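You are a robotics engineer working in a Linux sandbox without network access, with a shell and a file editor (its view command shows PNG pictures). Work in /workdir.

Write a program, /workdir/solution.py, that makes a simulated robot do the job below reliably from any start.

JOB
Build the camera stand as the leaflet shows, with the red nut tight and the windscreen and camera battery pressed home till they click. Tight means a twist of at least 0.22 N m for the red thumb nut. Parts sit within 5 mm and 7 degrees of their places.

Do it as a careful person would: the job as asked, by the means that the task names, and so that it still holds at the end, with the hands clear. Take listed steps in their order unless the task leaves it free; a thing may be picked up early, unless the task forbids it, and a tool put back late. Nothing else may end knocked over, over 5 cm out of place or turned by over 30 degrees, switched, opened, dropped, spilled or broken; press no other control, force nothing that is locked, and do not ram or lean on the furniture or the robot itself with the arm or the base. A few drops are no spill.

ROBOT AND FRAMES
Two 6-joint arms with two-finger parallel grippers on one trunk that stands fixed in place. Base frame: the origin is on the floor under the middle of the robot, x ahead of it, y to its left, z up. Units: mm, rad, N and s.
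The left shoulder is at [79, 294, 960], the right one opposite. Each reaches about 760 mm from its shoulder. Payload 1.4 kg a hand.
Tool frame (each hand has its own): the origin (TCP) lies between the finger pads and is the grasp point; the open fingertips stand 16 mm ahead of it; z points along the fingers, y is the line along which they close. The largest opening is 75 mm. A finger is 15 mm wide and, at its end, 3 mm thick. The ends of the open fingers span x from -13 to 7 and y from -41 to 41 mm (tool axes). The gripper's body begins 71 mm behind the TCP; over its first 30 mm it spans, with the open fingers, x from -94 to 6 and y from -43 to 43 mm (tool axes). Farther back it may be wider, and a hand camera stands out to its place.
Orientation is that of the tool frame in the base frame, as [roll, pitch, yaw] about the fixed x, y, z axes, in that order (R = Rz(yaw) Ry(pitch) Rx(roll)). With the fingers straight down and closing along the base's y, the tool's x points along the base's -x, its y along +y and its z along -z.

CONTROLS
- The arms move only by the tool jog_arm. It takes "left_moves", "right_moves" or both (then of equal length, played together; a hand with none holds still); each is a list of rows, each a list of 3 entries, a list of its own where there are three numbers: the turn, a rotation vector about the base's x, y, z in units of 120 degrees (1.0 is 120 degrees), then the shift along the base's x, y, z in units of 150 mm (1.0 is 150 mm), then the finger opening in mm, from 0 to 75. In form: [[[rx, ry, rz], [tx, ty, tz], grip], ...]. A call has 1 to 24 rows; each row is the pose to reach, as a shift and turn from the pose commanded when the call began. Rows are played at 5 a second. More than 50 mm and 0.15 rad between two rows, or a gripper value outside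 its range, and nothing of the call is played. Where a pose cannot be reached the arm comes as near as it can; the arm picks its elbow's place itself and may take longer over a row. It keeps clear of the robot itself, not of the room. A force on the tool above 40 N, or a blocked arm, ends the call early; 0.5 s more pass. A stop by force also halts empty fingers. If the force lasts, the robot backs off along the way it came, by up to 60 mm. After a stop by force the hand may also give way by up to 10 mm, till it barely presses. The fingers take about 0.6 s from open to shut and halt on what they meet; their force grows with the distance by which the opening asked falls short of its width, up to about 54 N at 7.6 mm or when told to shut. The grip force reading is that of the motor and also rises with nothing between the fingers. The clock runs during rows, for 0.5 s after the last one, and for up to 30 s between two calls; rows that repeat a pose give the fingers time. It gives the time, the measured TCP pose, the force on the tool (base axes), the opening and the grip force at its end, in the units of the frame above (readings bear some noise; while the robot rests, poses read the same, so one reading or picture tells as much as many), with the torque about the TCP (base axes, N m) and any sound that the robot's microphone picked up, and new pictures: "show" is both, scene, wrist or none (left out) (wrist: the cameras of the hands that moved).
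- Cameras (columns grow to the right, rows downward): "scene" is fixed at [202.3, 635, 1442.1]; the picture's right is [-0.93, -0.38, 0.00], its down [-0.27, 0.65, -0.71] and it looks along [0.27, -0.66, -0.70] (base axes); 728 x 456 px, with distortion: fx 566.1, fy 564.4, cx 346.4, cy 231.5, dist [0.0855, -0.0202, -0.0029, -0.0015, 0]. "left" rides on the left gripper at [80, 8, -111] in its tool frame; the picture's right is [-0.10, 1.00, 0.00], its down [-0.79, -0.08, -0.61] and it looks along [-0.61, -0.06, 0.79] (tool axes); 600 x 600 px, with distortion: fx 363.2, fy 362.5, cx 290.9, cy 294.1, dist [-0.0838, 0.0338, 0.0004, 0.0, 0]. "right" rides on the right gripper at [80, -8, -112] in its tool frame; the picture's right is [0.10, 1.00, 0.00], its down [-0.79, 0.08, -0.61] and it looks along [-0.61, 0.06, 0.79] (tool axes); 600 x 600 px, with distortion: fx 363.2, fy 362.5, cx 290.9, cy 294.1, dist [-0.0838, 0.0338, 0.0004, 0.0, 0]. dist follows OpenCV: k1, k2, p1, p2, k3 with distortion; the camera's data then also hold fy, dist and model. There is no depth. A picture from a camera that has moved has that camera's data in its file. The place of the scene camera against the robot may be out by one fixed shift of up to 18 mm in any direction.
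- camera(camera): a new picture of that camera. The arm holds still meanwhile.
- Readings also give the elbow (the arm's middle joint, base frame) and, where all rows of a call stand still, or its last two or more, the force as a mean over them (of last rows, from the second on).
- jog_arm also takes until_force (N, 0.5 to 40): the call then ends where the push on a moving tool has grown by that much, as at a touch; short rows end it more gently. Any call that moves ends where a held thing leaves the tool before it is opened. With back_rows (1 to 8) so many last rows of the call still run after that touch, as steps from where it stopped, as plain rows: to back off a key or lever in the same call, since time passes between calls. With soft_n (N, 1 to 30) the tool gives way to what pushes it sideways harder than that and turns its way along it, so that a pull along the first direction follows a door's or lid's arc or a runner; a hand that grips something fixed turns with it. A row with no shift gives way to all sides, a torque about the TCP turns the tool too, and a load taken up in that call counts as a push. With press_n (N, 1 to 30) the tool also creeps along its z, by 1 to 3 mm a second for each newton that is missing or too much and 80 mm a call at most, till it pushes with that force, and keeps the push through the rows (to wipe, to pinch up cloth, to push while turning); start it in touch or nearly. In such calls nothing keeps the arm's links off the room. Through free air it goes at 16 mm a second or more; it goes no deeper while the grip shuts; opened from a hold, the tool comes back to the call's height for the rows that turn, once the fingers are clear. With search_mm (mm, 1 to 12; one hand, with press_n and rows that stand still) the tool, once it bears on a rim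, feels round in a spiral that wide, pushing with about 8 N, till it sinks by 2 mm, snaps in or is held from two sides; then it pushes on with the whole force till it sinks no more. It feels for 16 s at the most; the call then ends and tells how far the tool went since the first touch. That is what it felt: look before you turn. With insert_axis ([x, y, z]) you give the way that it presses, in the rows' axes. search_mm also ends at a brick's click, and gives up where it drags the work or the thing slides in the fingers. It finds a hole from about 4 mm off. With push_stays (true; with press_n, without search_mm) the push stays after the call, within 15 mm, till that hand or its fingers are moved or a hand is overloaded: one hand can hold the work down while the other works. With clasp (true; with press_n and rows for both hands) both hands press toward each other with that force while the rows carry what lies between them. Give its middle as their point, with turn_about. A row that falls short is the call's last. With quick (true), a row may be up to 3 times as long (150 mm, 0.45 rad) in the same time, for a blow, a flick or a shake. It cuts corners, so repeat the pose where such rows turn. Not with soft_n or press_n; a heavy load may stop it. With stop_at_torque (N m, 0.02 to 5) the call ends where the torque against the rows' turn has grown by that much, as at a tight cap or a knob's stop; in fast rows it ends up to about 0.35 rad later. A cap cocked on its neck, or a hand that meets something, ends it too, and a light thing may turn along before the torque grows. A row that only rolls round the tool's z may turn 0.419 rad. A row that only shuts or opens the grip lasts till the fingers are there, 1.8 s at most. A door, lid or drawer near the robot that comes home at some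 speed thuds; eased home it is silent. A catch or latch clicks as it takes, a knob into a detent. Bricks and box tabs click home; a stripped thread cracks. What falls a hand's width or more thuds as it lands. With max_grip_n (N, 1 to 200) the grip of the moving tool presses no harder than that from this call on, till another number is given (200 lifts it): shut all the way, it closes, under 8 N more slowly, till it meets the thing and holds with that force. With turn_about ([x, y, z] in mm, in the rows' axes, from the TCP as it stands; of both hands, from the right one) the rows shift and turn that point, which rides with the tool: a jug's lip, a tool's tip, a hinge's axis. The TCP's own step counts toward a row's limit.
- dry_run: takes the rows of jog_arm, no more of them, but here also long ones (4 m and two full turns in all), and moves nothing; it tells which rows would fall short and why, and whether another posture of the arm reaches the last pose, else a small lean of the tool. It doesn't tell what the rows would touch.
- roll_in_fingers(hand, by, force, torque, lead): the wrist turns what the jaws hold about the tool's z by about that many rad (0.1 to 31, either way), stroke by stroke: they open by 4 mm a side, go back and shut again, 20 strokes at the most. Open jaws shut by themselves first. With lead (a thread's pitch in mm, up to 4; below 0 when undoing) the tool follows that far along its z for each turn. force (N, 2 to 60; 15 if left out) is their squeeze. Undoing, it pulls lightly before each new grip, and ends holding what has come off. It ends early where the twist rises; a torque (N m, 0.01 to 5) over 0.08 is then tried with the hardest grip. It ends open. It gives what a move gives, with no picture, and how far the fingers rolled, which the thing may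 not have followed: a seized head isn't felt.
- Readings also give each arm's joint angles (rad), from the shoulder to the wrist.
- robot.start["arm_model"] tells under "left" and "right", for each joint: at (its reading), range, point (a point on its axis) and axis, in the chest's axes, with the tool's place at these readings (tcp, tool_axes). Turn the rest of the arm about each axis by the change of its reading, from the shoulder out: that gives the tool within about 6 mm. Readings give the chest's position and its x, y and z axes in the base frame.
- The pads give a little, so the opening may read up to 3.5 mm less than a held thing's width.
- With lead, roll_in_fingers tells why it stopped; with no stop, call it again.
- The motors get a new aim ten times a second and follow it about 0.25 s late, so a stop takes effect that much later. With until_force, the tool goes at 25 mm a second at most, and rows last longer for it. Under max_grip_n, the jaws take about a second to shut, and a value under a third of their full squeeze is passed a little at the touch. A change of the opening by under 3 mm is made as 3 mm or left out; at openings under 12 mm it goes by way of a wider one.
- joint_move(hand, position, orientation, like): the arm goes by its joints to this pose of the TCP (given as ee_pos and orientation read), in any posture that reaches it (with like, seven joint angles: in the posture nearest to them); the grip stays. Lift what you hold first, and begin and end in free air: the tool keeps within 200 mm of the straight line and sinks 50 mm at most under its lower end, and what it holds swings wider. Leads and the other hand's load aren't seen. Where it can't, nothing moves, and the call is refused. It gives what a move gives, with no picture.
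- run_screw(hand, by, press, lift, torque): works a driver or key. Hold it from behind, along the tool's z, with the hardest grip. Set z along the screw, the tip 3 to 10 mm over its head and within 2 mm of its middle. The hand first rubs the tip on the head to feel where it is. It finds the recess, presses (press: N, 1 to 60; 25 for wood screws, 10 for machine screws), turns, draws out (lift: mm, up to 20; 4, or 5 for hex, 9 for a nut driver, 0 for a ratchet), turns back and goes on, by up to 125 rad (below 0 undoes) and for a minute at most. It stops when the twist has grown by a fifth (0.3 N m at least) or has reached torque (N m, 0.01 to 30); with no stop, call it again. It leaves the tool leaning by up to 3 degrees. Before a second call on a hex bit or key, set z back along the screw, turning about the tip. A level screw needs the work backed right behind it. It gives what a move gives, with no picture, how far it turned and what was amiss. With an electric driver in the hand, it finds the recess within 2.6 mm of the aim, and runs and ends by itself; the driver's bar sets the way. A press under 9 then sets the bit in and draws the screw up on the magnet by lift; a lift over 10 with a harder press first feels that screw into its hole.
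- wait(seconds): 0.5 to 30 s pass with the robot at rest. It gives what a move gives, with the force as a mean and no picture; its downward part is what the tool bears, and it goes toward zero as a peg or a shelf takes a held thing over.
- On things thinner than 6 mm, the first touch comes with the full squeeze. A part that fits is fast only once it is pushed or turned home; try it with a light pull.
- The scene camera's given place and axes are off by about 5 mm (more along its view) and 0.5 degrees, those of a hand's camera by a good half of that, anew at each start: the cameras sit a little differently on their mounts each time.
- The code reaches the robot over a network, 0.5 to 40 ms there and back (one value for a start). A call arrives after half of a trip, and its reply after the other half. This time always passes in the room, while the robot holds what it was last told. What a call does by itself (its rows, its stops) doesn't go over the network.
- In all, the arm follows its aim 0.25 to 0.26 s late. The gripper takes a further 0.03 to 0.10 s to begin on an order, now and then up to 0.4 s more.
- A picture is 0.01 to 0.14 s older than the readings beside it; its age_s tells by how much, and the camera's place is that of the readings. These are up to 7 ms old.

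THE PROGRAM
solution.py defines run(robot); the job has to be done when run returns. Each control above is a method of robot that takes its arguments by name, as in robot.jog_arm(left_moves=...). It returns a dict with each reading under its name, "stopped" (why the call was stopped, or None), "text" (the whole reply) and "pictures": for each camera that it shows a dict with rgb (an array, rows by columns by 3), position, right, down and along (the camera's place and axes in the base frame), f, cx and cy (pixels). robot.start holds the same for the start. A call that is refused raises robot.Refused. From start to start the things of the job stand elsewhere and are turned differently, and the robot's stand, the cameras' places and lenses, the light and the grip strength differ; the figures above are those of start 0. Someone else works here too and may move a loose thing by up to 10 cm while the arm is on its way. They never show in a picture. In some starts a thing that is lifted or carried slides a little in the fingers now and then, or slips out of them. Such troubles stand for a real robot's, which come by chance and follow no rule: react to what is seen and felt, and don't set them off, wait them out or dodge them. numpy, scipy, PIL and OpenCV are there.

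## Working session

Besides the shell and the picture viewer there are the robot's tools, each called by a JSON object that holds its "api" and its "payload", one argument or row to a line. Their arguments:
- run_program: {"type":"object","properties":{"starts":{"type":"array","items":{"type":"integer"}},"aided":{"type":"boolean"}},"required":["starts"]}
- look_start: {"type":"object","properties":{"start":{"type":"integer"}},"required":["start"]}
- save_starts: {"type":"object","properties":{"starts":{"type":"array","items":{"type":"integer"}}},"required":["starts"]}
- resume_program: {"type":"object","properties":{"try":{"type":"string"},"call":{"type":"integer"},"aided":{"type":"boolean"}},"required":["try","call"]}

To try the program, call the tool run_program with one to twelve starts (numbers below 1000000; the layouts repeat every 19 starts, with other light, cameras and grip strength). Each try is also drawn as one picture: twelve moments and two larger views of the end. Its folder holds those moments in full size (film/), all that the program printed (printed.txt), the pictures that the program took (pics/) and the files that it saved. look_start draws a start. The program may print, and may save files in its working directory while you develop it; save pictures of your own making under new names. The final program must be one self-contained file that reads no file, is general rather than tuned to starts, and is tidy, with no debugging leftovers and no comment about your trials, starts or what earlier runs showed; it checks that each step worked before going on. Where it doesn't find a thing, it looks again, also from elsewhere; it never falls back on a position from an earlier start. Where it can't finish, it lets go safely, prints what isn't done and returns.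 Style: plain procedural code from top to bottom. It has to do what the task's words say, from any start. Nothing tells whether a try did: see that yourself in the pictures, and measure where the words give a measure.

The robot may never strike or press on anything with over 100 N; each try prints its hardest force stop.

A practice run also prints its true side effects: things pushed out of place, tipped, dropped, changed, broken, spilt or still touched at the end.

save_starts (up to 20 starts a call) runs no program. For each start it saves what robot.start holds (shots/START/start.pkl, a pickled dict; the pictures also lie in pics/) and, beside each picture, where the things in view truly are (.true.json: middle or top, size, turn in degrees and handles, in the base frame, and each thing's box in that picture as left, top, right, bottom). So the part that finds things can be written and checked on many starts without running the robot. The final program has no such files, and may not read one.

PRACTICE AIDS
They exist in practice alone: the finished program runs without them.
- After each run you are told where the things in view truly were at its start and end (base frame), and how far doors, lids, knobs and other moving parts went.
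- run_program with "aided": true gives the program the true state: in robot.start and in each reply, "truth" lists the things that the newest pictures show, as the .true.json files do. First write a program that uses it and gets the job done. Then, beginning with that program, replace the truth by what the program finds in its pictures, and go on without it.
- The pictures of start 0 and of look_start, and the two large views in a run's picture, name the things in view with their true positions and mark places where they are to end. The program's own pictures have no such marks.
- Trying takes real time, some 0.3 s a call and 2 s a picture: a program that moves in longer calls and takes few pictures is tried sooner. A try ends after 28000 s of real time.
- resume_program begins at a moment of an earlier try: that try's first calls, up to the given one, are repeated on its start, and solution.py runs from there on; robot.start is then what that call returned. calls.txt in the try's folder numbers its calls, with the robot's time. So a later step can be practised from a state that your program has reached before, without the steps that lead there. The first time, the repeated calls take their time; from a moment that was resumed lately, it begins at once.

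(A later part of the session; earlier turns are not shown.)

```bash
cd /workdir; cat src/i_grasps.py src/j_handling.py
```

```text
# ---------------------------------------------------------------- choosing grasps

FINGERTIP, APPROACH, REGRASP = 15.7, 45.0, 3.0


def backed(T, length):
    return T @ frame((0, 0, -length))


def opened(width, by=15):
    return min(width + by, WIDEST)


def grasps_of(S):
    """The tool poses, in the part's frame, in which the fingers hold the part and touch it nowhere else."""
    if not hasattr(S, "grasps"):
        rows = []
        for point, axis, width, cost in S.grips:
            across = np.roll(axis, 1)
            middle = frame(point, np.c_[np.cross(axis, across), axis, across])
            shut, wide = gripper(width + 1), gripper(opened(width))
            for angle, flip, (beyond, extra) in product(range(0, 360, 15), (0, 180), ((13, 0), (8, 0.2), (3, 0.7))):
                T = backed(middle @ spin(Y, angle) @ spin(Z, flip), FINGERTIP - beyond)
                points = carry(inv(T), S.skin[::2])
                if distance(shut, points).min() > 0 and distance(wide, np.vstack([points, points + 20 * Z])).min() > 2.5:
                    rows.append((T, width, cost + extra))
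        S.grasps = grasp_list(*zip(*rows))
    return S.grasps


def grasp_list(poses, widths, costs):
    return SimpleNamespace(poses=np.array(poses), widths=np.array(widths, float), costs=np.array(costs, float))


def lowest(tools):
    return (tools[:, 2, :3] @ OUTERMOST.T).min(1) + tools[:, 2, 3]


def tool_costs(hand, tools, widths, lift, solids, by=15):
    """What it costs to come to these tool poses from behind and to rise from them; inf where it cannot be done."""
    costs = np.full(len(tools), np.inf)
    i = np.flatnonzero((tools[:, 2, 2] < 0.5) & (lowest(tools) > TABLE_TOP))
    postures = [postures_for(hand, T) for T in (tools[i], backed(tools[i], APPROACH), raised(tools[i], lift))]
    margin = np.min([leeway(q) for q in postures], 0)
    postures.append((2 * postures[0] + postures[1]) / 3)
    for width in set(widths[i[margin > 0.07]]):
        k = np.flatnonzero((margin > 0.07) & (widths[i] == width))
        if solids is None:
            free = room(spread_over(tools[i[k]], gripper(opened(width, by)).corners), [])
        else:
            free = np.min([clearance(hand, q[k], solids, opened(width, by)) for q in postures], 0)
        costs[i[k]] = np.where(free > 3.5, 3 * np.maximum(0, 0.3 - margin[k]) + 0.2 * np.maximum(0, 7 - free), np.inf)
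    return costs + 0.6 * np.maximum(0, 0.2 + SIDE[hand.name] * tools[:, 1, 2])


def access(hand, S, grasps, pose, lift, solids=None, by=15):
    """What each grasp costs with the part at this pose, and the turn of the part that suits it best."""
    turns = np.array(S.turns)
    tools = (pose @ turns[:, None] @ grasps.poses).reshape(-1, 4, 4)
    costs = tool_costs(hand, tools, np.tile(grasps.widths, len(turns)), lift, solids, by).reshape(len(turns), -1)
    return costs.min(0), turns[costs.argmin(0)]


def seat_of(job, name):
    S = PARTS[name]
    return S.seat if S.base == "kit" else job.things[S.base].pose @ S.seat


def lift_for(job, name):
    """How far a part has to rise to be clear of its holder or its seat."""
    S, pose = PARTS[name], job.things[name].pose
    if S.holder and np.linalg.norm(carry(pose, S.middle)[:2] - S.holder[:2]) < 10 and abs(pose[2, 2]) > 0.9:
        return S.holder[3] + 18
    if (S.base == "kit" or S.base in job.things) and offset(S, pose, seat_of(job, name))[0] < S.depth + 5:
        return S.depth + 18
    return 30.0


def resting_poses(job, name):
    """Poses in which a part may be set down: on the plate or the board, far from all else."""
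    S, left = PARTS[name], job.hands["left"]
    spots = level_grid(BOARD, 10, 0).reshape(-1, 3)
    spots[:, 2] = ground(spots)
    reach = S.radius + 6
    flat = within(PLATE, spots, -reach) | (within(BOARD, spots, -reach) & ~within(PLATE, spots, reach))
    spots = spots[flat]
    free = room(spots[:, None] + np.outer([15, 60, 120, 170], Z), obstacles(job, left, (name,), False), 110, False)
    score = np.where(free > reach + 12, free - 0.25 * np.linalg.norm(carry(kit_pose(left), spots)[:, :2] - (370, 0), axis=1),
                     -np.inf)
    poses = []
    for _ in range(4):
        if score.max() > -np.inf:
            spot = spots[score.argmax()]
            score[np.linalg.norm(spots - spot, axis=1) < 110] = -np.inf
            poses += [frame(spot) @ T @ rest for rest in S.rests[:S.firm] for T in about_z(12)]
    return poses


def meeting_poses(job, S):
    """Poses over the table in which a part might be passed from hand to hand."""
    chance, count = np.random.default_rng(0), 40000
    poses = np.tile(np.eye(4), (count, 1, 1))
    poses[:, :3, :3] = Rotation.random(count, chance).as_matrix()
    poses[:, :3, 3] = chance.uniform((-155, -240, 60), (-70, 240, 220), (count, 3)) - kit_pose(job.hands["left"])[1, 3] * Y
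    return poses @ frame(-S.middle)


def hand_gaps(giver, width, takers):
    """The gap between one gripper that holds a part and the other as it comes to each of these grasps."""
    gaps = np.zeros(len(takers.poses))
    for taker_width in set(takers.widths):
        k = takers.widths == taker_width
        poses = np.concatenate([inv(giver) @ backed(takers.poses[k], length) for length in (0, 20)])
        first, second = opened(width, 10), opened(taker_width, 12)
        gaps[k] = np.minimum(room(spread_over(poses, gripper_skin(second)[::3]), [(gripper(first), np.eye(4))], 25, False),
                             room(spread_over(inv(poses), gripper_skin(first)[::3]), [(gripper(second), np.eye(4))], 25, False)
                             ).reshape(2, -1).min(0)
    return gaps


def varied(grasps, costs, count):
    """The cheapest grasps that are not much like each other."""
    costs, chosen = costs.copy(), []
    while len(chosen) < count and costs.min() < np.inf:
        chosen.append(costs.argmin())
        T = grasps.poses[chosen[-1]]
        costs[(np.linalg.norm(grasps.poses[:, :3, 3] - T[:3, 3], axis=1) < 7)
              & ((grasps.poses[:, :3, :3] * T[:3, :3]).sum((1, 2)) > 2.9)] = np.inf
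    return chosen


def meeting_costs(hand, meetings, grasp):
    costs, way = np.full(len(meetings), np.inf), meetings[:, :3, :3] @ grasp[:3, 2]
    i = np.flatnonzero((way[:, 0] > -0.6) & (way[:, 1] * SIDE[hand.name] < 0.3) & (way[:, 2] < 0.5))
    tools = meetings[i] @ grasp
    margin = leeway(postures_for(hand, tools))
    i, tools, margin = i[margin > 0.08], tools[margin > 0.08], margin[margin > 0.08]
    margin = np.minimum(margin, leeway(postures_for(hand, backed(tools, APPROACH))))
    costs[i] = np.where((margin > 0.08) & (lowest(tools) > 20), 3 * np.maximum(0, 0.3 - margin), np.inf)
    return costs


def handovers(job, S, giver, held, chosen, grasps, values):
    """Ways to pass a part on from the chosen grasps, each a cost, both grasps and the meeting pose."""
    taker = job.hands[OTHER[giver.name]]
    turns = S.turns[::max(1, len(S.turns) // 4)]
    good = varied(grasps, values + grasps.costs, 100 // len(turns))
    if not good or not chosen:
        return []
    takers = grasp_list([T @ grasps.poses[k] for k in good for T in turns], np.repeat(grasps.widths[good], len(turns)),
                        np.repeat((values + grasps.costs)[good], len(turns)))
    meetings, ways = meeting_poses(job, S), []
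    taking = np.array([meeting_costs(taker, meetings, T) for T in takers.poses])
    for k in chosen:
        giving = meeting_costs(giver, meetings, held.poses[k]) + 0.002 * meetings[:, 2, 3]
        i = np.flatnonzero(giving < np.inf)
        gaps = hand_gaps(held.poses[k], held.widths[k], takers)
        costs = taking[:, i] + giving[i] + np.where(gaps > 5, takers.costs + 0.1 * np.maximum(0, 20 - gaps), np.inf)[:, None]
        ways += [(costs[j, m] + REGRASP, k, takers.poses[j], takers.widths[j], meetings[i[m]])
                 for j, m in np.argwhere(costs < min(costs.min(initial=99) + 1.5, 99))]
    return sorted(ways, key=lambda way: way[0])


def seating_costs(job, name, grasps):
    S = PARTS[name]
    return {hand.name: access(hand, S, grasps, raised(seat_of(job, name), S.slack), S.depth + 20 - S.slack,
                              obstacles(job, hand, (name,), False), 8) for hand in job.hands.values()}


def with_regrasp(job, name, grasps, values, wanted):
    """What finishing costs from each grasp if the part may first be set down or handed over once more."""
    S, better = PARTS[name], {side: costs.copy() for side, costs in values.items()}
    for pose in resting_poses(job, name):
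        costs = {side: access(hand, S, grasps, pose, 30)[0] for side, hand in job.hands.items()}
        onward = min((costs[side] + grasps.costs + values[side]).min() for side in HANDS) + REGRASP
        better = {side: np.minimum(better[side], costs[side] + onward) for side in HANDS}
    for side, hand in job.hands.items():
        for cost, k, *_ in handovers(job, S, hand, grasps, varied(grasps, wanted[side], 60), grasps, values[OTHER[side]]):
            better[side][k] = min(better[side][k], cost)
    return better


def choose_pick(job, name):
    """The hand, the grasp and its width with which to pick a part up, and the part's pose for that grasp."""
    b, S = job.things[name], PARTS[name]
    grasps, lift = grasps_of(S), lift_for(job, name)
    if S.round and abs(b.pose[2, 2]) < 0.9:
        b.pose = b.pose @ spin(Z, np.degrees(np.arctan2(b.pose[2, 1], b.pose[2, 0])))
    picks = {side: access(hand, S, grasps, b.pose, lift, obstacles(job, hand, (name,), False))
             for side, hand in job.hands.items()}
    first = {side: picks[side][0] + grasps.costs for side in HANDS}
    values = {side: costs for side, (costs, _) in seating_costs(job, name, grasps).items()}
    for regrasps in range(3):
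        side = min(HANDS, key=lambda side: (first[side] + values[side]).min())
        k = (first[side] + values[side]).argmin()
        if first[side][k] + values[side][k] < REGRASP * (regrasps + 1.5) or regrasps == 2:
            break
        values = with_regrasp(job, name, grasps, values, first)
    if first[side][k] + values[side][k] == np.inf:
        raise Trouble(f"no grasp leads the {name} to its place")
    b.pose = b.pose @ picks[side][1][k]
    return job.hands[side], grasps.poses[k], grasps.widths[k], (regrasps, first[side][k], values[side][k])


# ---------------------------------------------------------------- picking up, passing on and setting down

IN_HAND, SEATED, SETTLING = (4, 0.5, 4, 1.5, 8, 1.5), (0.4, 0.4, 1.5, 0.7, 0.7, 1.5), (1.5, 1.5, 6, 2.5, 3.5, 2.5)
COARSE, FINE = (10, 8, 6, 4, 3, 2, 1.5, 1, 1), (5, 4, 3, 2, 1.5, 1, 1, 0.8, 0.8)


def squashed(S, axis, ratio):
    """A soft shape pressed flatter along an axis."""
    A, S = np.eye(3) + (ratio - 1) * np.outer(axis, axis), copy(S)
    planes = np.c_[S.planes[:, :3] @ inv(A), S.planes[:, 3]]
    S.planes = planes / np.linalg.norm(planes[:, :3], axis=1, keepdims=True)
    S.P, S.tangent, S.N1, S.N2 = S.P @ A, unit(S.tangent @ A), unit(S.N1 @ inv(A)), unit(S.N2 @ inv(A))
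    return S


def shape_now(job, b):
    hand = job.hands.get(b.hand)
    return squashed(b.shape, b.pose[1, :3], (hand.width + 0.5) / hand.held_width) if hand and b.shape.give else b.shape


def best_start(views, b, others):
    """Puts a body where its edges fit best, of its own pose and others within about twice its spread."""
    chance, best = np.random.default_rng(0), None
    for k in range(16):
        step = chance.normal(size=6) * np.r_[b.spread[:3], np.radians(b.spread[3:])] * (1.8 if k else 0)
        trial = body(b.shape, nudge(b.pivot, step) @ inv(b.pivot) @ b.pose, b.hand, b.spread, b.pivot)
        settle([copy(V) for V in views], [trial], COARSE, others)
        trial.score = trial.met - 0.5 * trial.seen - 8 * (k > 0)
        best = trial if best is None or trial.score > best.score else best
        if best.share > 0.72:
            break
    b.pose = best.pose


def observe(job, hands, spreads):
    """Looks with these hands' cameras and fits the named things, each within its spread, and the hands together."""
    views = [look(job, hand) for hand in hands]
    own = [V.hand for V in views]
    bodies = {}
    for name, spread in spreads.items():
        b = job.things[name]
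        pose = place_of(job, b)
        bodies[name] = (body(shape_now(job, b), b.pose, b.hand, spread, np.eye(4)) if b.hand in own else
                        body(shape_now(job, b), pose, None, spread, pose if spread in (SEATED, SETTLING) else None))
    others = [body(KIT, np.eye(4)), *things_as_seen(job, views, spreads)]
    for b in bodies.values():
        best_start(views, b, others + [o for o in bodies.values() if o is not b])
    settle(views, list(bodies.values()), FINE, others)
    for name, b in bodies.items():
        b.good = b.share > 0.55 and b.seen > 25
    if all(b.good or b.seen <= 25 for b in bodies.values()):
        for hand, V in zip(hands, views):
            learn(hand, V)
    for name, b in bodies.items():
        old = job.things[name]
        if b.good:
            pose = nearest_turn(b.shape, b.pose, old.pose if b.hand == old.hand else place_of(job, old))
            old.pose = pose if b.hand == old.hand else inv(tool_pose(job.hands[old.hand])) @ pose
    return views, bodies


def take(job, hand, name, grasp, width):
    """Shuts the fingers on a part that lies about or that the other hand holds."""
    b = job.things[name]
    travel(job, hand, backed(place_of(job, b) @ grasp, APPROACH), opened(width))
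    if not observe(job, [hand], {name: RESTING if b.hand is None else (3, 3, 3, 2, 2, 2)})[1][name].good:
        raise Trouble(f"the {name} is not where it was")
    pose = place_of(job, b) @ grasp
    glide(job, hand, backed(pose, 20), hold=2)
    glide(job, hand, pose, 5, hold=2)
    miss = size(apart(tool_pose(hand), pose))[0]
    if miss > 6:
        raise Trouble(f"the {hand.name} hand met something on its way to the {name}")
    if miss > 1.5:
        glide(job, hand, pose, 5)
    set_grip(job, hand, 0, max_grip_n=b.shape.squeeze)
    if not width - 4 - b.shape.give < hand.width < width + 3:
        raise Trouble(f"the {hand.name} hand did not get hold of the {name}")
    giver = job.hands.get(b.hand)
    b.pose, b.hand = inv(grasp), hand.name
    hand.load, hand.held_width = name, width
    if giver:
        back_off(job, giver)


def back_off(job, hand):
    """Opens the fingers a little and draws them back."""
    hand.load = None
    set_grip(job, hand, opened(hand.held_width, 9), max_grip_n=200)
    glide(job, hand, backed(tool_pose(hand), APPROACH), 8)


def let_go(job, hand):
    b = job.things[hand.load]
    b.pose, b.hand = place_of(job, b), None
    back_off(job, hand)


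def check_hold(job, hand):
    """Finds how the part lies in the fingers."""
    if not observe(job, [hand], {hand.load: IN_HAND})[1][hand.load].good:
        raise Trouble(f"the {hand.load} does not show in the {hand.name} hand")


def make_sure(job, name):
    """Looks at a part from close by till it is clear which way round it lies."""
    b, S = job.things[name], PARTS[name]
    taken = []
    while len(b.rivals) > 1 and b.rivals[0][0] - b.rivals[1][0] < 40 and len(taken) < 3:
        hand = job.hands["left" if carry(kit_pose(job.hands["left"]) @ b.pose, S.middle)[1] > 0 else "right"]
        axis = b.pose[:3, :3] @ S.telltale
        park(job, job.hands[OTHER[hand.name]])
        travel(job, hand, viewpoint(job, hand, carry(b.pose, S.skin[::40]), (170, 210, 260), lambda back: 4 * (
            1 - np.abs(back @ axis)) + sum(2 * (back @ old > 0.9) for old in taken), (name,)))
        V = look(job, hand)
        taken.append(unit(lens_pose(V)[:3, 3] - b.pose[:3, 3]))
        others = things_as_seen(job, [], (name,))
        mask = unexplained(V, S.colour, others)
        fits = [rate(S, pose, [V], [mask], others) for _, pose in b.rivals]
        if not any(plausible(fit) for fit in fits):
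            raise Trouble(f"the {name} is not where it was")
        b.rivals = sorted(((score + fit.score, pose) for (score, pose), fit in zip(b.rivals, fits)), key=lambda r: -r[0])
        b.pose = b.rivals[0][1]
    b.rivals = []


def pick_up(job, name):
    make_sure(job, name)
    hand, grasp, width, _ = choose_pick(job, name)
    lift = lift_for(job, name)
    park(job, job.hands[OTHER[hand.name]])
    take(job, hand, name, grasp, width)
    glide(job, hand, raised(tool_pose(hand), lift), 6)
    check_hold(job, hand)


def present_grasp(job, name):
    b = job.things[name]
    return grasp_list([inv(b.pose)], [job.hands[b.hand].held_width], [0])


def set_down(job, hand, pose):
    b = job.things[hand.load]
    travel(job, hand, raised(pose, 25) @ inv(b.pose))
    check_hold(job, hand)
    glide(job, hand, raised(pose, 8) @ inv(b.pose), hold=2)
    glide(job, hand, raised(pose, -1) @ inv(b.pose), 3)
    let_go(job, hand)
    b.pose = pose


def hand_over(job, giver, grasp, width, meeting):
    name, taker = giver.load, job.hands[OTHER[giver.name]]
    park(job, taker)
    travel(job, giver, meeting @ inv(job.things[name].pose))
    check_hold(job, giver)
    take(job, taker, name, grasp, width)
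    park(job, giver)
    check_hold(job, taker)


def meeting_is_free(job, name, grasp, width, meeting):
    """Whether both arms have room at a meeting."""
    b = job.things[name]
    giver, taker = job.hands[b.hand], job.hands[OTHER[b.hand]]
    given, taken = (np.concatenate([postures_for(hand, backed(T, length)) for length in (0, APPROACH)])
                    for hand, T in ((giver, meeting @ inv(b.pose)), (taker, meeting @ grasp)))
    return (clearance(giver, given, obstacles(job, giver, (name,), False), WIDEST, load_skin(job, giver)).min() > 20
            and clearance(taker, taken, obstacles(job, taker, (name,), False), WIDEST).min() > 20
            and clearance(taker, taken, arm_solids(giver, given[0])[1:], WIDEST).min() > 25
            and clearance(giver, given, arm_solids(taker, taken[0])[1:], WIDEST).min() > 25)


def regrasp(job, name):
    """Sets the held part down or passes it to the other hand, whichever brings it nearer to its seat."""
    S, hand = PARTS[name], job.hands[job.things[name].hand]
    grasps, held, lying_about = grasps_of(S), present_grasp(job, name), resting_poses(job, name)
    values = {side: costs for side, (costs, _) in seating_costs(job, name, grasps).items()}
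    solids = {side: obstacles(job, job.hands[side], (name,), False) for side in HANDS}
    for _ in range(3):
        downs = []
        for pose in lying_about:
            (cost,), (turned,) = access(hand, S, held, pose, 30, solids[hand.name], 10)
            if cost < np.inf:
                downs.append((cost + REGRASP + min((access(job.hands[side], S, grasps, pose, 30, solids[side])[0]
                                                    + grasps.costs + values[side]).min() for side in HANDS), pose @ turned))
        cost, pose = min(downs, key=lambda down: down[0], default=(np.inf, None))
        for passing, _, grasp, width, meeting in handovers(job, S, hand, held, [0], grasps, values[OTHER[hand.name]])[:300]:
            if passing + 0.5 < cost and meeting_is_free(job, name, grasp, width, meeting):
                return hand_over(job, hand, grasp, width, meeting)
        if cost < np.inf:
            return set_down(job, hand, pose)
        values = with_regrasp(job, name, grasps, values, {side: grasps.costs for side in HANDS})
    raise Trouble(f"no regrasp leads the {name} to its place")
```

```bash
cd /workdir; cat src/k_fitting.py src/z_run.py dev.py; cat k4.py sv.py lay.py
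```

```text
# ---------------------------------------------------------------- putting the parts in

def watch(job, hand, name):
    """Sets the free hand's camera to see the seat from the side of the other one's line of sight."""
    b, S, watcher = job.things[name], PARTS[name], job.hands[OTHER[hand.name]]
    tool = tool_pose(hand)
    mouth_ = raised(seat_of(job, name), S.depth)
    sight = unit((tool @ hand.mount)[:3, 3] - mouth_[:3, 3])
    later = [arm_solids(hand, postures_for(hand, T)[0], WIDEST)
             for T in (raised(tool, -S.depth - 10), backed(raised(tool, -S.depth - 10), APPROACH))]
    points = carry(mouth_, np.vstack([ring(8, 6, 3), ring(8, 6, 15)]))
    pose = viewpoint(job, watcher, points, (190, 230, 280),
                     lambda back: 2.5 * np.abs(back @ sight) + 2 * np.abs(back[:, 2] - 0.42), (name,), sum(later, []))
    travel(job, watcher, pose, WIDEST)
    return watcher


def misfit(job, hands, name, height):
    """Sees how the held part stands to its seat; gives the tool pose that has it so far above, and the step to that."""
    b, S, hand = job.things[name], PARTS[name], hands[0]
    views, bodies = observe(job, hands, {name: IN_HAND} | ({S.base: SEATED} if S.base in PARTS else {}))
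    if not bodies[name].good:
        raise Trouble(f"the {name} does not show in the {hand.name} hand")
    pose = place_of(job, b)
    goal = raised(nearest_turn(S, seat_of(job, name), pose), height)
    return goal @ inv(b.pose), apart(pose, goal)


def line_up(job, hands, name, aside):
    """Brings the held part just over its seat's mouth; gives the tool pose in which it would be home."""
    hand, b, height = hands[0], job.things[name], PARTS[name].depth + 5
    for tolerance in (0.7, 0.9, 1.2, np.inf):
        pose, step = misfit(job, hands, name, height)
        pose, step = frame(aside) @ pose, step + np.r_[aside, 0, 0, 0]
        if max(np.linalg.norm(step[:2]), abs(step[2]) / 4, size(step)[1] / 2) < tolerance:
            return raised(pose, -height)
        home_in(job, hand, pose, b.pose[:3, 3])


def shake(job, hand, tip, radius):
    """Circles and twists a little about the commanded pose, so that a part pressed on a rim slips in."""
    lever, aim = frame(tip), hand.aim
    play(job, hand, [shove(aim @ lever, np.sin(t) * np.r_[radius * np.cos(7 * t), radius * np.sin(7 * t), 0, 0, 0,
                                                        0.05 * np.sin(5 * t)]) @ inv(lever)
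                     for t in np.linspace(0, np.pi, 24)])


def sink(job, hand, home, heights):
    """Lowers the tool from height to height over a pose till it is held up; gives the height that it has got to."""
    start, tip = tool_pose(hand), job.things[hand.load].pose[:3, 3]
    slack = apart(hand.read, hand.aim)
    for height in heights:
        aim = shove(reading_at(hand, raised(start, home[2, 3] + height - start[2, 3])), slack)
        play(job, hand, steps_to(hand.aim, apart(hand.aim, aim), 2) + [aim])
        for radius in (2, 3.5, None):
            reached = tool_pose(hand)[2, 3] - home[2, 3]
            if reached < height + 3.5:
                break
            if radius is None:
                return reached
            shake(job, hand, tip, radius)
    return reached


def put_in(job, name):
    b, S = job.things[name], PARTS[name]
    hand = job.hands[b.hand]
    park(job, job.hands[OTHER[hand.name]])
    travel(job, hand, raised(seat_of(job, name), S.depth + 20) @ inv(b.pose))
    hands = [hand, watch(job, hand, name)]
    for aside in [0 * X, 0 * X, *ring(1.2, 4, 0)]:
        home = line_up(job, hands, name, aside)
        reached = sink(job, hand, home, np.linspace(S.depth - 8, S.slack - 1.5, int((S.depth - S.slack) / 9) + 1))
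        if reached < S.depth - 4.5:
            break
        glide(job, hand, raised(home, S.depth + 14), 4)
    misfit(job, hands, name, 0)
    let_go(job, hand)
    observe(job, hands, {name: SETTLING})
    if name in ("windscreen", "battery"):
        press_home(job, name)
    if name == "nut":
        screw_down(job)


def press_home(job, name):
    """Presses on a part's top with the shut fingertips till it clicks."""
    b, S, tip = job.things[name], PARTS[name], np.array([5.6, 0, FINGERTIP])
    top = frame(carry(b.pose, S.corners[:, 2].max() * Z))
    tools = np.array([top @ spin(Z, heading) @ spin(Y, 180 - tilt) @ frame(-tip)
                      for heading in range(-90, 91, 10) for tilt in range(10, 61, 5)])
    costs = {side: tool_costs(hand, tools, np.zeros(len(tools)), 25, obstacles(job, hand, (name,), False), 0)
             + np.linalg.norm(twists(hand, postures_for(hand, tools), tip)[:, 3:], axis=1) / 40
             for side, hand in job.hands.items()}
    hand = job.hands[min(HANDS, key=lambda side: costs[side].min())]
    if costs[hand.name].min() == np.inf:
        raise Trouble(f"the {name} cannot be pressed home")
    pose = tools[costs[hand.name].argmin()]
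    say("press_home", hand.name, tilt_of(pose), costs[hand.name].min())
    park(job, job.hands[OTHER[hand.name]])
    travel(job, hand, raised(pose, 20), 0)
    observe(job, [hand], {name: SETTLING})
    pose = frame(carry(b.pose, S.corners[:, 2].max() * Z)) @ inv(top) @ pose
    home_in(job, hand, raised(pose, 3), tip)
    spot, base, job.heard = carry(reading_at(hand, pose), tip), hand.aim, ""
    for force in range(2, 38, 3):
        miss = spot - carry(hand.read, tip)
        base = frame(miss * [0.5, 0.5, 0]) @ raised(base, carry(hand.read, tip)[2] - 2 - carry(base, tip)[2])
        aim = leaning(hand, base, tip, force)
        stopped = play(job, hand, steps_to(hand.aim, apart(hand.aim, aim), 2, 0.03) + [aim] * 3, may_stop=True)
        say("press", force, carry(hand.read, tip) - spot, short(apart(hand.read, hand.aim)), hand.force)
        if "snap" in job.heard or "click" in job.heard or stopped or hand.force[2] > 33:
            break
    play(job, hand, steps_to(hand.aim, apart(hand.aim, hand.read), 3, 0.03))
    glide(job, hand, raised(tool_pose(hand), 25), 6)
    observe(job, [hand], {name: SETTLING})


TIGHT, NUT_PITCH = 0.38, 1.0
NUT_GRIP, NUT_TIP, NUT_OPENING = 16.0, np.array([0, 0, FINGERTIP - 6]), 43.0


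def round_nut(centre, tilt, headings):
    return np.array([frame(centre) @ spin(Z, heading) @ spin(Y, 180 - tilt) @ frame(-NUT_TIP) for heading in headings])


def widest_stroke(job):
    """The hand, its tilt and the headings, clockwise, that let it turn the nut farthest in one stroke."""
    centre, headings, best = carry(seat_of(job, "nut"), NUT_GRIP * Z), np.arange(120, -121, -6), (0,)
    for hand, tilt in product(job.hands.values(), (35, 40, 45, 50, 55)):
        tools = round_nut(centre, tilt, headings)
        free = tool_costs(hand, tools, np.full(len(tools), 33.0), 7, obstacles(job, hand, ("nut",), False), 10) < np.inf
        for stretch in np.split(np.arange(len(free)), np.flatnonzero(~free)):
            stretch = stretch[free[stretch]]
            stretch = stretch[max(0, len(stretch) - 19) // 2:][:19]
            if len(stretch) - abs(tilt - 44) / 10 > best[0]:
                best = len(stretch) - abs(tilt - 44) / 10, hand, tilt, headings[stretch]
    if best[0] < 5:
        raise Trouble("no hand has room to turn the nut")
    return best[1:]


def twist_on(hand):
    return (hand.torque - np.cross(hand.read[:3, :3] @ NUT_TIP / 1000, hand.force))[2]


def screw_down(job):
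    """Turns the nut stroke by stroke, at last in small steps, till it takes well over the twist that is asked."""
    b, spread = job.things["nut"], (0.5, 0.5, 2, 1, 1, 8)
    hand, tilt, headings = widest_stroke(job)
    park(job, job.hands[OTHER[hand.name]])
    travel(job, hand, backed(round_nut(carry(b.pose, NUT_GRIP * Z), tilt, headings)[0], 30), NUT_OPENING)
    observe(job, [hand], {"nut": spread, "post": SEATED})
    glide(job, hand, round_nut(carry(b.pose, NUT_GRIP * Z), tilt, headings)[0], 5)
    idle, near, twist = [0.15], False, 0
    for stroke in range(int(3600 / np.ptp(headings))):
        poses = [reading_at(hand, T) for T in round_nut(carry(b.pose, NUT_GRIP * Z), tilt, headings)]
        hand.grip = 0
        if near:
            set_grip(job, hand, 0, max_grip_n=200)
            for pose in poses[1:]:
                play(job, hand, [pose] * 3)
                twist = twist_on(hand) - np.median(idle)
                say("  twist %.2f" % twist)
                if twist > TIGHT:
                    break
        else:
            near = play(job, hand, [hand.aim, *poses[1:], poses[-1]], may_stop=True, max_grip_n=25, stop_at_torque=0.15)
            idle.append(twist_on(hand))
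            near = near or idle[-1] > np.median(idle) + 0.12
        say("stroke", stroke, hand.width, "%.2f" % idle[-1], near, carry(tool_pose(hand), NUT_TIP) - carry(b.pose, NUT_GRIP * Z))
        held = 28 < hand.width < 36
        if near:
            play(job, hand, [hand.read])
        if twist > TIGHT or not held:
            break
        hand.grip, k = NUT_OPENING, np.argmin([size(apart(hand.read, T))[1] for T in poses])
        play(job, hand, [hand.aim, *poses[k::-1], poses[0]], max_grip_n=200)
        b.pose = raised(b.pose, NUT_PITCH * (headings[k] - headings[0]) / 360)
        if stroke % 5 == 4:
            observe(job, [hand], {"nut": spread, "post": SEATED, "arm": SETTLING})
    hand.held_width = 34
    back_off(job, hand)
    observe(job, [hand], {"nut": spread, "post": SEATED, "arm": SETTLING})
    if not (held and twist > TIGHT):
        raise Trouble("the nut does not come tight")


def mount_part(job, name):
    b = job.things[name]
    for _ in range(8):
        if b.hand is None:
            pick_up(job, name)
        (cost,), (turned,) = seating_costs(job, name, present_grasp(job, name))[b.hand]
        if cost < np.inf:
            b.pose = b.pose @ inv(turned)
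            return put_in(job, name)
        regrasp(job, name)


def survey(job):
    for hand in job.hands.values():
        hand.kit = frame((450, 50, 745))
        hand.mount = fit_mount(hand, view(job.robot.start["pictures"][hand.name], hand.name))[1]
    job.things["unknown"] = body(solid([box(-330, 330, -450, 450, 0, 70), box(30, 190, 50, 300, 0, 192)]), np.eye(4))
    views = []
    park(job, job.hands["right"])
    for name, spots in (("left", ((-110, 150), (50, 280))), ("right", ((-120, -130), (0, -320), (130, -100)))):
        views.append(find_kit(job, name))
        hand = job.hands[name]
        if name == "left":
            job.hands["right"].kit = hand.kit
        for spot in spots:
            travel(job, hand, viewpoint(job, hand, square(30, 30, 75, spot), (270, 320, 370), from_above))
            views.append(look(job, hand))
        park(job, hand)
    del job.things["unknown"]
    for name in ("post", "microphone", "diffuser", "nut", "arm", "windscreen", "battery", "lamp", "camera"):
        found = search(job, name, views, holder_poses(PARTS[name]))
        if found:
            job.things[name] = body(PARTS[name], found[0].pose)
            job.things[name].rivals = [(b.score, b.pose) for b in found]
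    return views


def run(robot):
    job = SimpleNamespace(robot=robot, hands={name: new_hand(name, robot.start) for name in HANDS}, things={}, heard="")
    survey(job)
    for name in PARTS:
        mount_part(job, name)


# ======== practice only ========
import pickle, time, traceback, os, base64, sys
np.set_printoptions(precision=1, suppress=True, linewidth=220)
LOGF = open("log.txt", "w", buffering=1)
DEV = SimpleNamespace(calls=0, time=0, job=None, n=0, depth=0, views=[], last=None)
def say(*a): print(f"[{DEV.calls} {DEV.time:.0f}s]" + " " * DEV.depth, *a, file=LOGF)
def short(s): return "(%.1f %.1f %.1f|%.1f %.1f %.1f)" % (*s[:3], *np.degrees(s[3:6]))
class Spy:
    def __init__(s, robot): s.r = robot; s.start = robot.start; s.Refused = robot.Refused
    def __getattr__(s, k):
        f = getattr(s.r, k)
        def g(**kw):
            r = f(**kw); DEV.calls += 1; DEV.time = r.get("time", DEV.time); DEV.last = r
            if k != "camera":
                extra = [l for l in r["text"].split("\n") if not l.startswith(("left_", "right_", "chest", "time", "left joints", "right joints"))]
                opts = {a: b for a, b in kw.items() if not a.endswith("_moves")}
                h = "left" if "left_moves" in kw or kw.get("hand") == "left" else "right"
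                if extra or r["stopped"]:
                    say("   >", k, h, opts, "F", r.get(h + "_wrist_force"), "T", r.get(h + "_wrist_torque"), "w", r.get(h + "_width"), r.get(h + "_gripper_force"), "|", extra)
            return r
        return g
def traced(name, tell):
    f = globals()[name]
    def g(*a, **k):
        say(name, tell(*a, **k)); DEV.depth += 0
        try: return f(*a, **k)
        finally: DEV.depth -= 1
    globals()[name] = g
def tilt_of(T): return "p%s tilt%.0f az%.0f" % (T[:3, 3], np.degrees(np.arccos(-T[2, 2])), np.degrees(np.arctan2(T[1, 2], T[0, 2])))
traced("take", lambda job, hand, name, grasp, width: f"{name} {hand.name} w{width} {tilt_of(place_of(job, job.things[name]) @ grasp)} grasp {grasp[:3, 3]} {grasp[:3, 2]}")
traced("put_in", lambda job, name: f"{name} {tilt_of(seat_of(job, name) @ inv(job.things[name].pose))}")
traced("set_down", lambda job, hand, pose: f"{pose[:3, 3]}")
traced("hand_over", lambda job, giver, grasp, width, meeting: f"{tilt_of(meeting @ inv(job.things[giver.load].pose))}")
traced("let_go", lambda job, hand: f"F {hand.force} slack {short(apart(hand.read, hand.aim))}")
_play = play
PLAYS = open("plays.pkl", "wb")
def play(job, hand, poses, *a, **k):
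    try: return _play(job, hand, poses, *a, **k)
    finally:
        pickle.dump(dict(call=DEV.calls, hand=hand.name, aim=hand.aim, last=poses[-1], read=hand.read, force=hand.force, torque=hand.torque, load=hand.load, width=hand.width,
                         joints=DEV.last.get(hand.name + "_joint angles"), still=len(poses) > 1 and np.allclose(poses[-1], poses[-2])), PLAYS); PLAYS.flush()
_view = view
def view(picture, hand):
    V = _view(picture, hand); V.raw = picture["rgb"]; V.pic = {k: v for k, v in picture.items() if k != "rgb"}
    return V
def draw(V, items, centre, half, px=260):
    c = pixels(V, np.array(centre, float)); hw = half * 363 / np.linalg.norm(lens_pose(V)[:3, 3] - centre); sc = px / (2 * hw)
    up = pixels(V, np.array(centre, float) + Z) - c; a = np.degrees(np.arctan2(up[0], -up[1]))
    A = cv2.getRotationMatrix2D((float(c[0]), float(c[1])), a, sc); A[:, 2] += px / 2 - c
    im = cv2.warpAffine((255 * (V.raw[:, :, ::-1] / 255.) ** 0.7).astype(np.uint8), A, (px, px), flags=cv2.INTER_CUBIC)
    for S, T in items:
        i = edges_in_sight(V, S, T, [(o.shape, body_pose(V, o), 1) for o in V.robot])[::2]
        for u in pixels(V, carry(T, S.P[i])) @ A[:, :2].T + A[:, 2]: cv2.circle(im, (int(u[0] * 8), int(u[1] * 8)), 4, (255, 0, 255), -1, cv2.LINE_AA, 3)
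    return im
def keep_view(V, job, tag):
    DEV.n += 1
    things = {n: (b.hand, b.pose, place_of(job, b)) for n, b in job.things.items() if n in PARTS}
    pickle.dump(dict(pic=dict(V.pic, rgb=cv2.imencode(".png", V.raw)[1]), hand=V.hand, tool=V.tool, mount=V.mount, doubt=V.doubt, things=things, white=V.white, tag=tag,
                     robot=[(o.hand, o.pose, [(p["low"], p["high"]) for p in o.shape.pieces]) for o in V.robot]), open("v%03d.pkl" % DEV.n, "wb"))
_observe = observe
def observe(job, hands, spreads):
    before = [tool_pose(h) for h in hands]
    views, bodies = _observe(job, hands, spreads)
    ims = []
    for V in views:
        keep_view(V, job, list(spreads))
        poses = [(b.shape, next(W.tool for W in views if W.hand == b.hand) @ b.pose if b.hand else b.pose) for b in bodies.values()]
        S, T = poses[0]
        ims.append(draw(V, poses, carry(T, S.middle) if len(views) == 1 else (T[:3, 3] * 2 + carry(T, S.middle)) / 3, min(S.radius + 15, 60)))
    cv2.imwrite("o%03d.jpg" % DEV.n, np.hstack(ims))
    say(f"o{DEV.n:03d}", " ".join(f"{V.hand[0]} kit{V.share:.2f} {short(apart(T, V.tool))}" for V, T in zip(views, before)), " ".join(f"{n} {b.share:.2f}/{b.seen} {short(b.went)}" for n, b in bodies.items()))
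    return views, bodies
_misfit = misfit
def misfit(job, hands, name, height):
    pose, step = _misfit(job, hands, name, height); say("misfit", height, short(step), "F", hands[0].force); return pose, step
_home_in = home_in
def home_in(job, hand, pose, tip, **k):
    c = DEV.calls; _home_in(job, hand, pose, tip, **k); say("home_in", DEV.calls - c, short(apart(tool_pose(hand) @ frame(tip), pose @ frame(tip))))
_sink = sink
def sink(job, hand, home, heights):
    r = _sink(job, hand, home, heights); say("sink", np.array(heights), "reached %.1f" % r, short(apart(home, tool_pose(hand))), "slack", short(apart(hand.read, hand.aim)), "F", hand.force); return r
_make_sure = make_sure
def make_sure(job, name):
    b = job.things[name]; r = [round(float(s)) for s, _ in b.rivals]; T = b.pose; c = DEV.calls; _make_sure(job, name); say("make_sure", name, r, "calls", DEV.calls - c, "changed", differ(b.shape, T, b.pose, 6, 25))
traced("shake", lambda job, hand, tip, radius: f"{radius} slack {short(apart(hand.read, hand.aim))} F {hand.force}")
def snapshot(job, tag):
    state = dict(hands=job.hands, things={n: {k: v for k, v in vars(b).items() if k != "shape"} for n, b in job.things.items() if n in PARTS}, calls=DEV.calls, n=DEV.n,
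                 more={k: v for k, v in vars(job).items() if k not in ("robot", "hands", "things", "views")})
    pickle.dump(state, open(f"state_{tag}.pkl", "wb")); say("STATE", tag, DEV.calls)
_mount_part = mount_part
def mount_part(job, name):
    snapshot(job, name); _mount_part(job, name)
    say("DONE", name, "offset %.1f mm %.1f deg" % offset(PARTS[name], job.things[name].pose, seat_of(job, name)))
    if name == STOP_AFTER: raise SystemExit
_survey = survey
def survey(job):
    DEV.job = job
    if STATE is None:
        views = _survey(job)
        for V in views: keep_view(V, job, "survey")
        say("survey", " ".join("%.2f" % V.share for V in views), "missing", [n for n in PARTS if n not in job.things])
        return views
    st = pickle.loads(base64.b64decode(STATE))
    job.hands = st["hands"]; job.things = {n: SimpleNamespace(shape=PARTS[n], **d) for n, d in st["things"].items()}; vars(job).update(st["more"]); DEV.calls = st["calls"]; DEV.n = st["n"]
    global mount_part
    inner = mount_part; names = list(PARTS)
    mount_part = lambda job, name: inner(job, name) if names.index(name) >= names.index(FROM) else None
_run = run
def run(robot):
    t = time.time()
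    try: _run(Spy(robot))
    except SystemExit: snapshot(DEV.job, 'end')
    except Exception:
        say(*[f"{f.name}:{f.lineno}" for f in traceback.extract_tb(sys.exc_info()[2])], repr(sys.exc_info()[1])); print(repr(sys.exc_info()[1]))
        if DEV.job: snapshot(DEV.job, "end")
    say("END real %.0f s" % (time.time() - t))
STATE, FROM, STOP_AFTER = None, None, None
from sv import *
import sys
res={}
for s in ([int(a) for a in sys.argv[1:]] or STARTS):
    views=survey(s);job=SimpleNamespace(things={},hands={});t=time.time();line=f'{s:2d} '
    for n in ('post','microphone','diffuser','nut','arm','windscreen','battery','lamp','camera'):
        S=PARTS[n];f=search(job,n,views,holder_poses(S));c=centre(s,n)
        if not f: line+=f'{n[:3]} NONE | ';continue
        b=f[0];job.things[n]=b;e=np.linalg.norm(carry(b.pose,S.middle)-c) if c is not None else -1
        line+=f'{n[:3]} {e:.1f} {b.share:.2f}/{b.match:.1f} m{b.score-f[1].score if len(f)>1 else 999:.0f}{" BAD" if e>4 else ""}| '
    print(line,'%.1fs'%(time.time()-t),'lamp x up %.1f'%job.things['lamp'].pose[2,0] if 'lamp' in job.things else '');res[s]={n:b.pose for n,b in job.things.items()}
if len(sys.argv)==1: pickle.dump(res,open('tmp/found.pkl','wb'))
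from lib import *
import pickle,glob,lay,time
from mont import mont
np.set_printoptions(precision=2,suppress=True,linewidth=200)
NAMES=dict(lamp='small lamp',diffuser='white diffuser',microphone='silver microphone',windscreen='orange windscreen',post='silver post',arm='blue camera arm',nut='red thumb nut',camera='black camera',battery='yellow camera battery')
def survey(s):
    f=sorted(glob.glob(f'runs/00[78]_start{s}/views.pkl'))[-1];out=[]
    for d in pickle.load(open(f,'rb')):
        V=view(d['pic'],d['hand']);V.raw=d['pic']['rgb'];V.tool,V.mount,V.doubt,V.robot=d['tool'],d['mount'],d['doubt'],[body(gripper(75,True),np.eye(4),V.hand)]
        b=body(KIT,np.eye(4));W=copy(V);W.doubt=np.eye(6)*1e-10;settle([W],[b],(1,));V.share=b.share
        if V.share<.65:
            V.doubt=np.diag([8,8,8,.03,.03,.03])**2;rng=np.random.default_rng(0);V=max((fit_kit(V,[],(14,10,7,5,3,2,1.5,1,1),rng.normal(size=6)*[6,6,6,.02,.02,.02]) for k in range(20)),key=lambda V:V.met);V.doubt=V.left
        V.white=np.median(sample(V.rgb,pixels(V,BOARD_POINTS[in_sight(V,BOARD_POINTS,[(V.robot[0].shape,V.tool,3)])])),0)
        if V.share>0.65: out.append(V)
    return out
def centre(s,n):
    t=lay.truth(s).get(NAMES[n])
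    return None if t is None else np.array(t['centre'])-[*lay.KITS[s],745]
STARTS=[0,1,2,3,4,5,6,7,8,9,11,12,13,15]
def overlay(V,items,centre,half,px=220,extra=None):
    """items: (shape,pose,colour)"""
    c=pixels(V,np.array(centre,float));hw=half*363/np.linalg.norm(lens_pose(V)[:3,3]-centre);sc=px/(2*hw)
    A=np.array([[-sc,0,px/2+sc*c[0]],[0,-sc,px/2+sc*c[1]]])
    src=(255*(V.raw[:,:,::-1]/255.)**0.7).astype(np.uint8) if extra is None else cv2.cvtColor(np.uint8(127+127*extra),cv2.COLOR_GRAY2BGR)
    im=cv2.warpAffine(src,A,(px,px),flags=cv2.INTER_CUBIC)
    for S,T,col in items:
        i=edges_in_sight(V,S,T,[(o.shape,body_pose(V,o),1) for o in V.robot])
        for u in pixels(V,carry(T,S.P[i]))@A[:,:2].T+A[:,2]: cv2.circle(im,(int(u[0]*8),int(u[1]*8)),5,col,-1,cv2.LINE_AA,3)
    return im
import json,glob,numpy as np
KITS={0:(498,0),1:(448,0),2:(498,100),3:(448,100),4:(448,50),5:(498,-50),6:(448,100),7:(448,100),8:(498,150),9:(448,150),10:(498,0),11:(448,50),12:(398,50),13:(498,-50),14:(498,100),15:(448,50),16:(448,0),17:(448,-50),18:(498,0)}
def truth(s):
    out={}
    for f in sorted(glob.glob(f'shots/{s}/pics/*.true.json')):
        d=json.load(open(f))
        for e in (d if isinstance(d,list) else d.get('things',d)): out[e['name']]=e
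    return out
if __name__=='__main__':
    for s in range(10,19):
        t=truth(s);k=np.array([*KITS[s],745])
        line=f'{s:2d} K({k[0]:.0f},{k[1]:.0f}) '
        for n,a in (('small lamp','L'),('blue camera arm','A'),('black camera','C'),('red thumb nut','N'),('orange windscreen','W'),('yellow camera battery','B')):
            if n in t:
                e=t[n];c=np.array(e['centre'])-k;line+=f"{a}({c[0]:.0f},{c[1]:.0f},{c[2]:.0f} y{e.get('yaw',0):.0f} t{e.get('tilt',0):.0f}) "
            else: line+=a+'? '
        print(line)
    for s in range(19):
        t=truth(s);k=np.array([*KITS[s],745])
        print(s,[(n[:9],list(np.array(t[n]['centre'])-k),t[n]['size'],t[n]['yaw']) for n in ('stand leaflet','grey tray') if n in t].__repr__().replace('np.float64',''))
```

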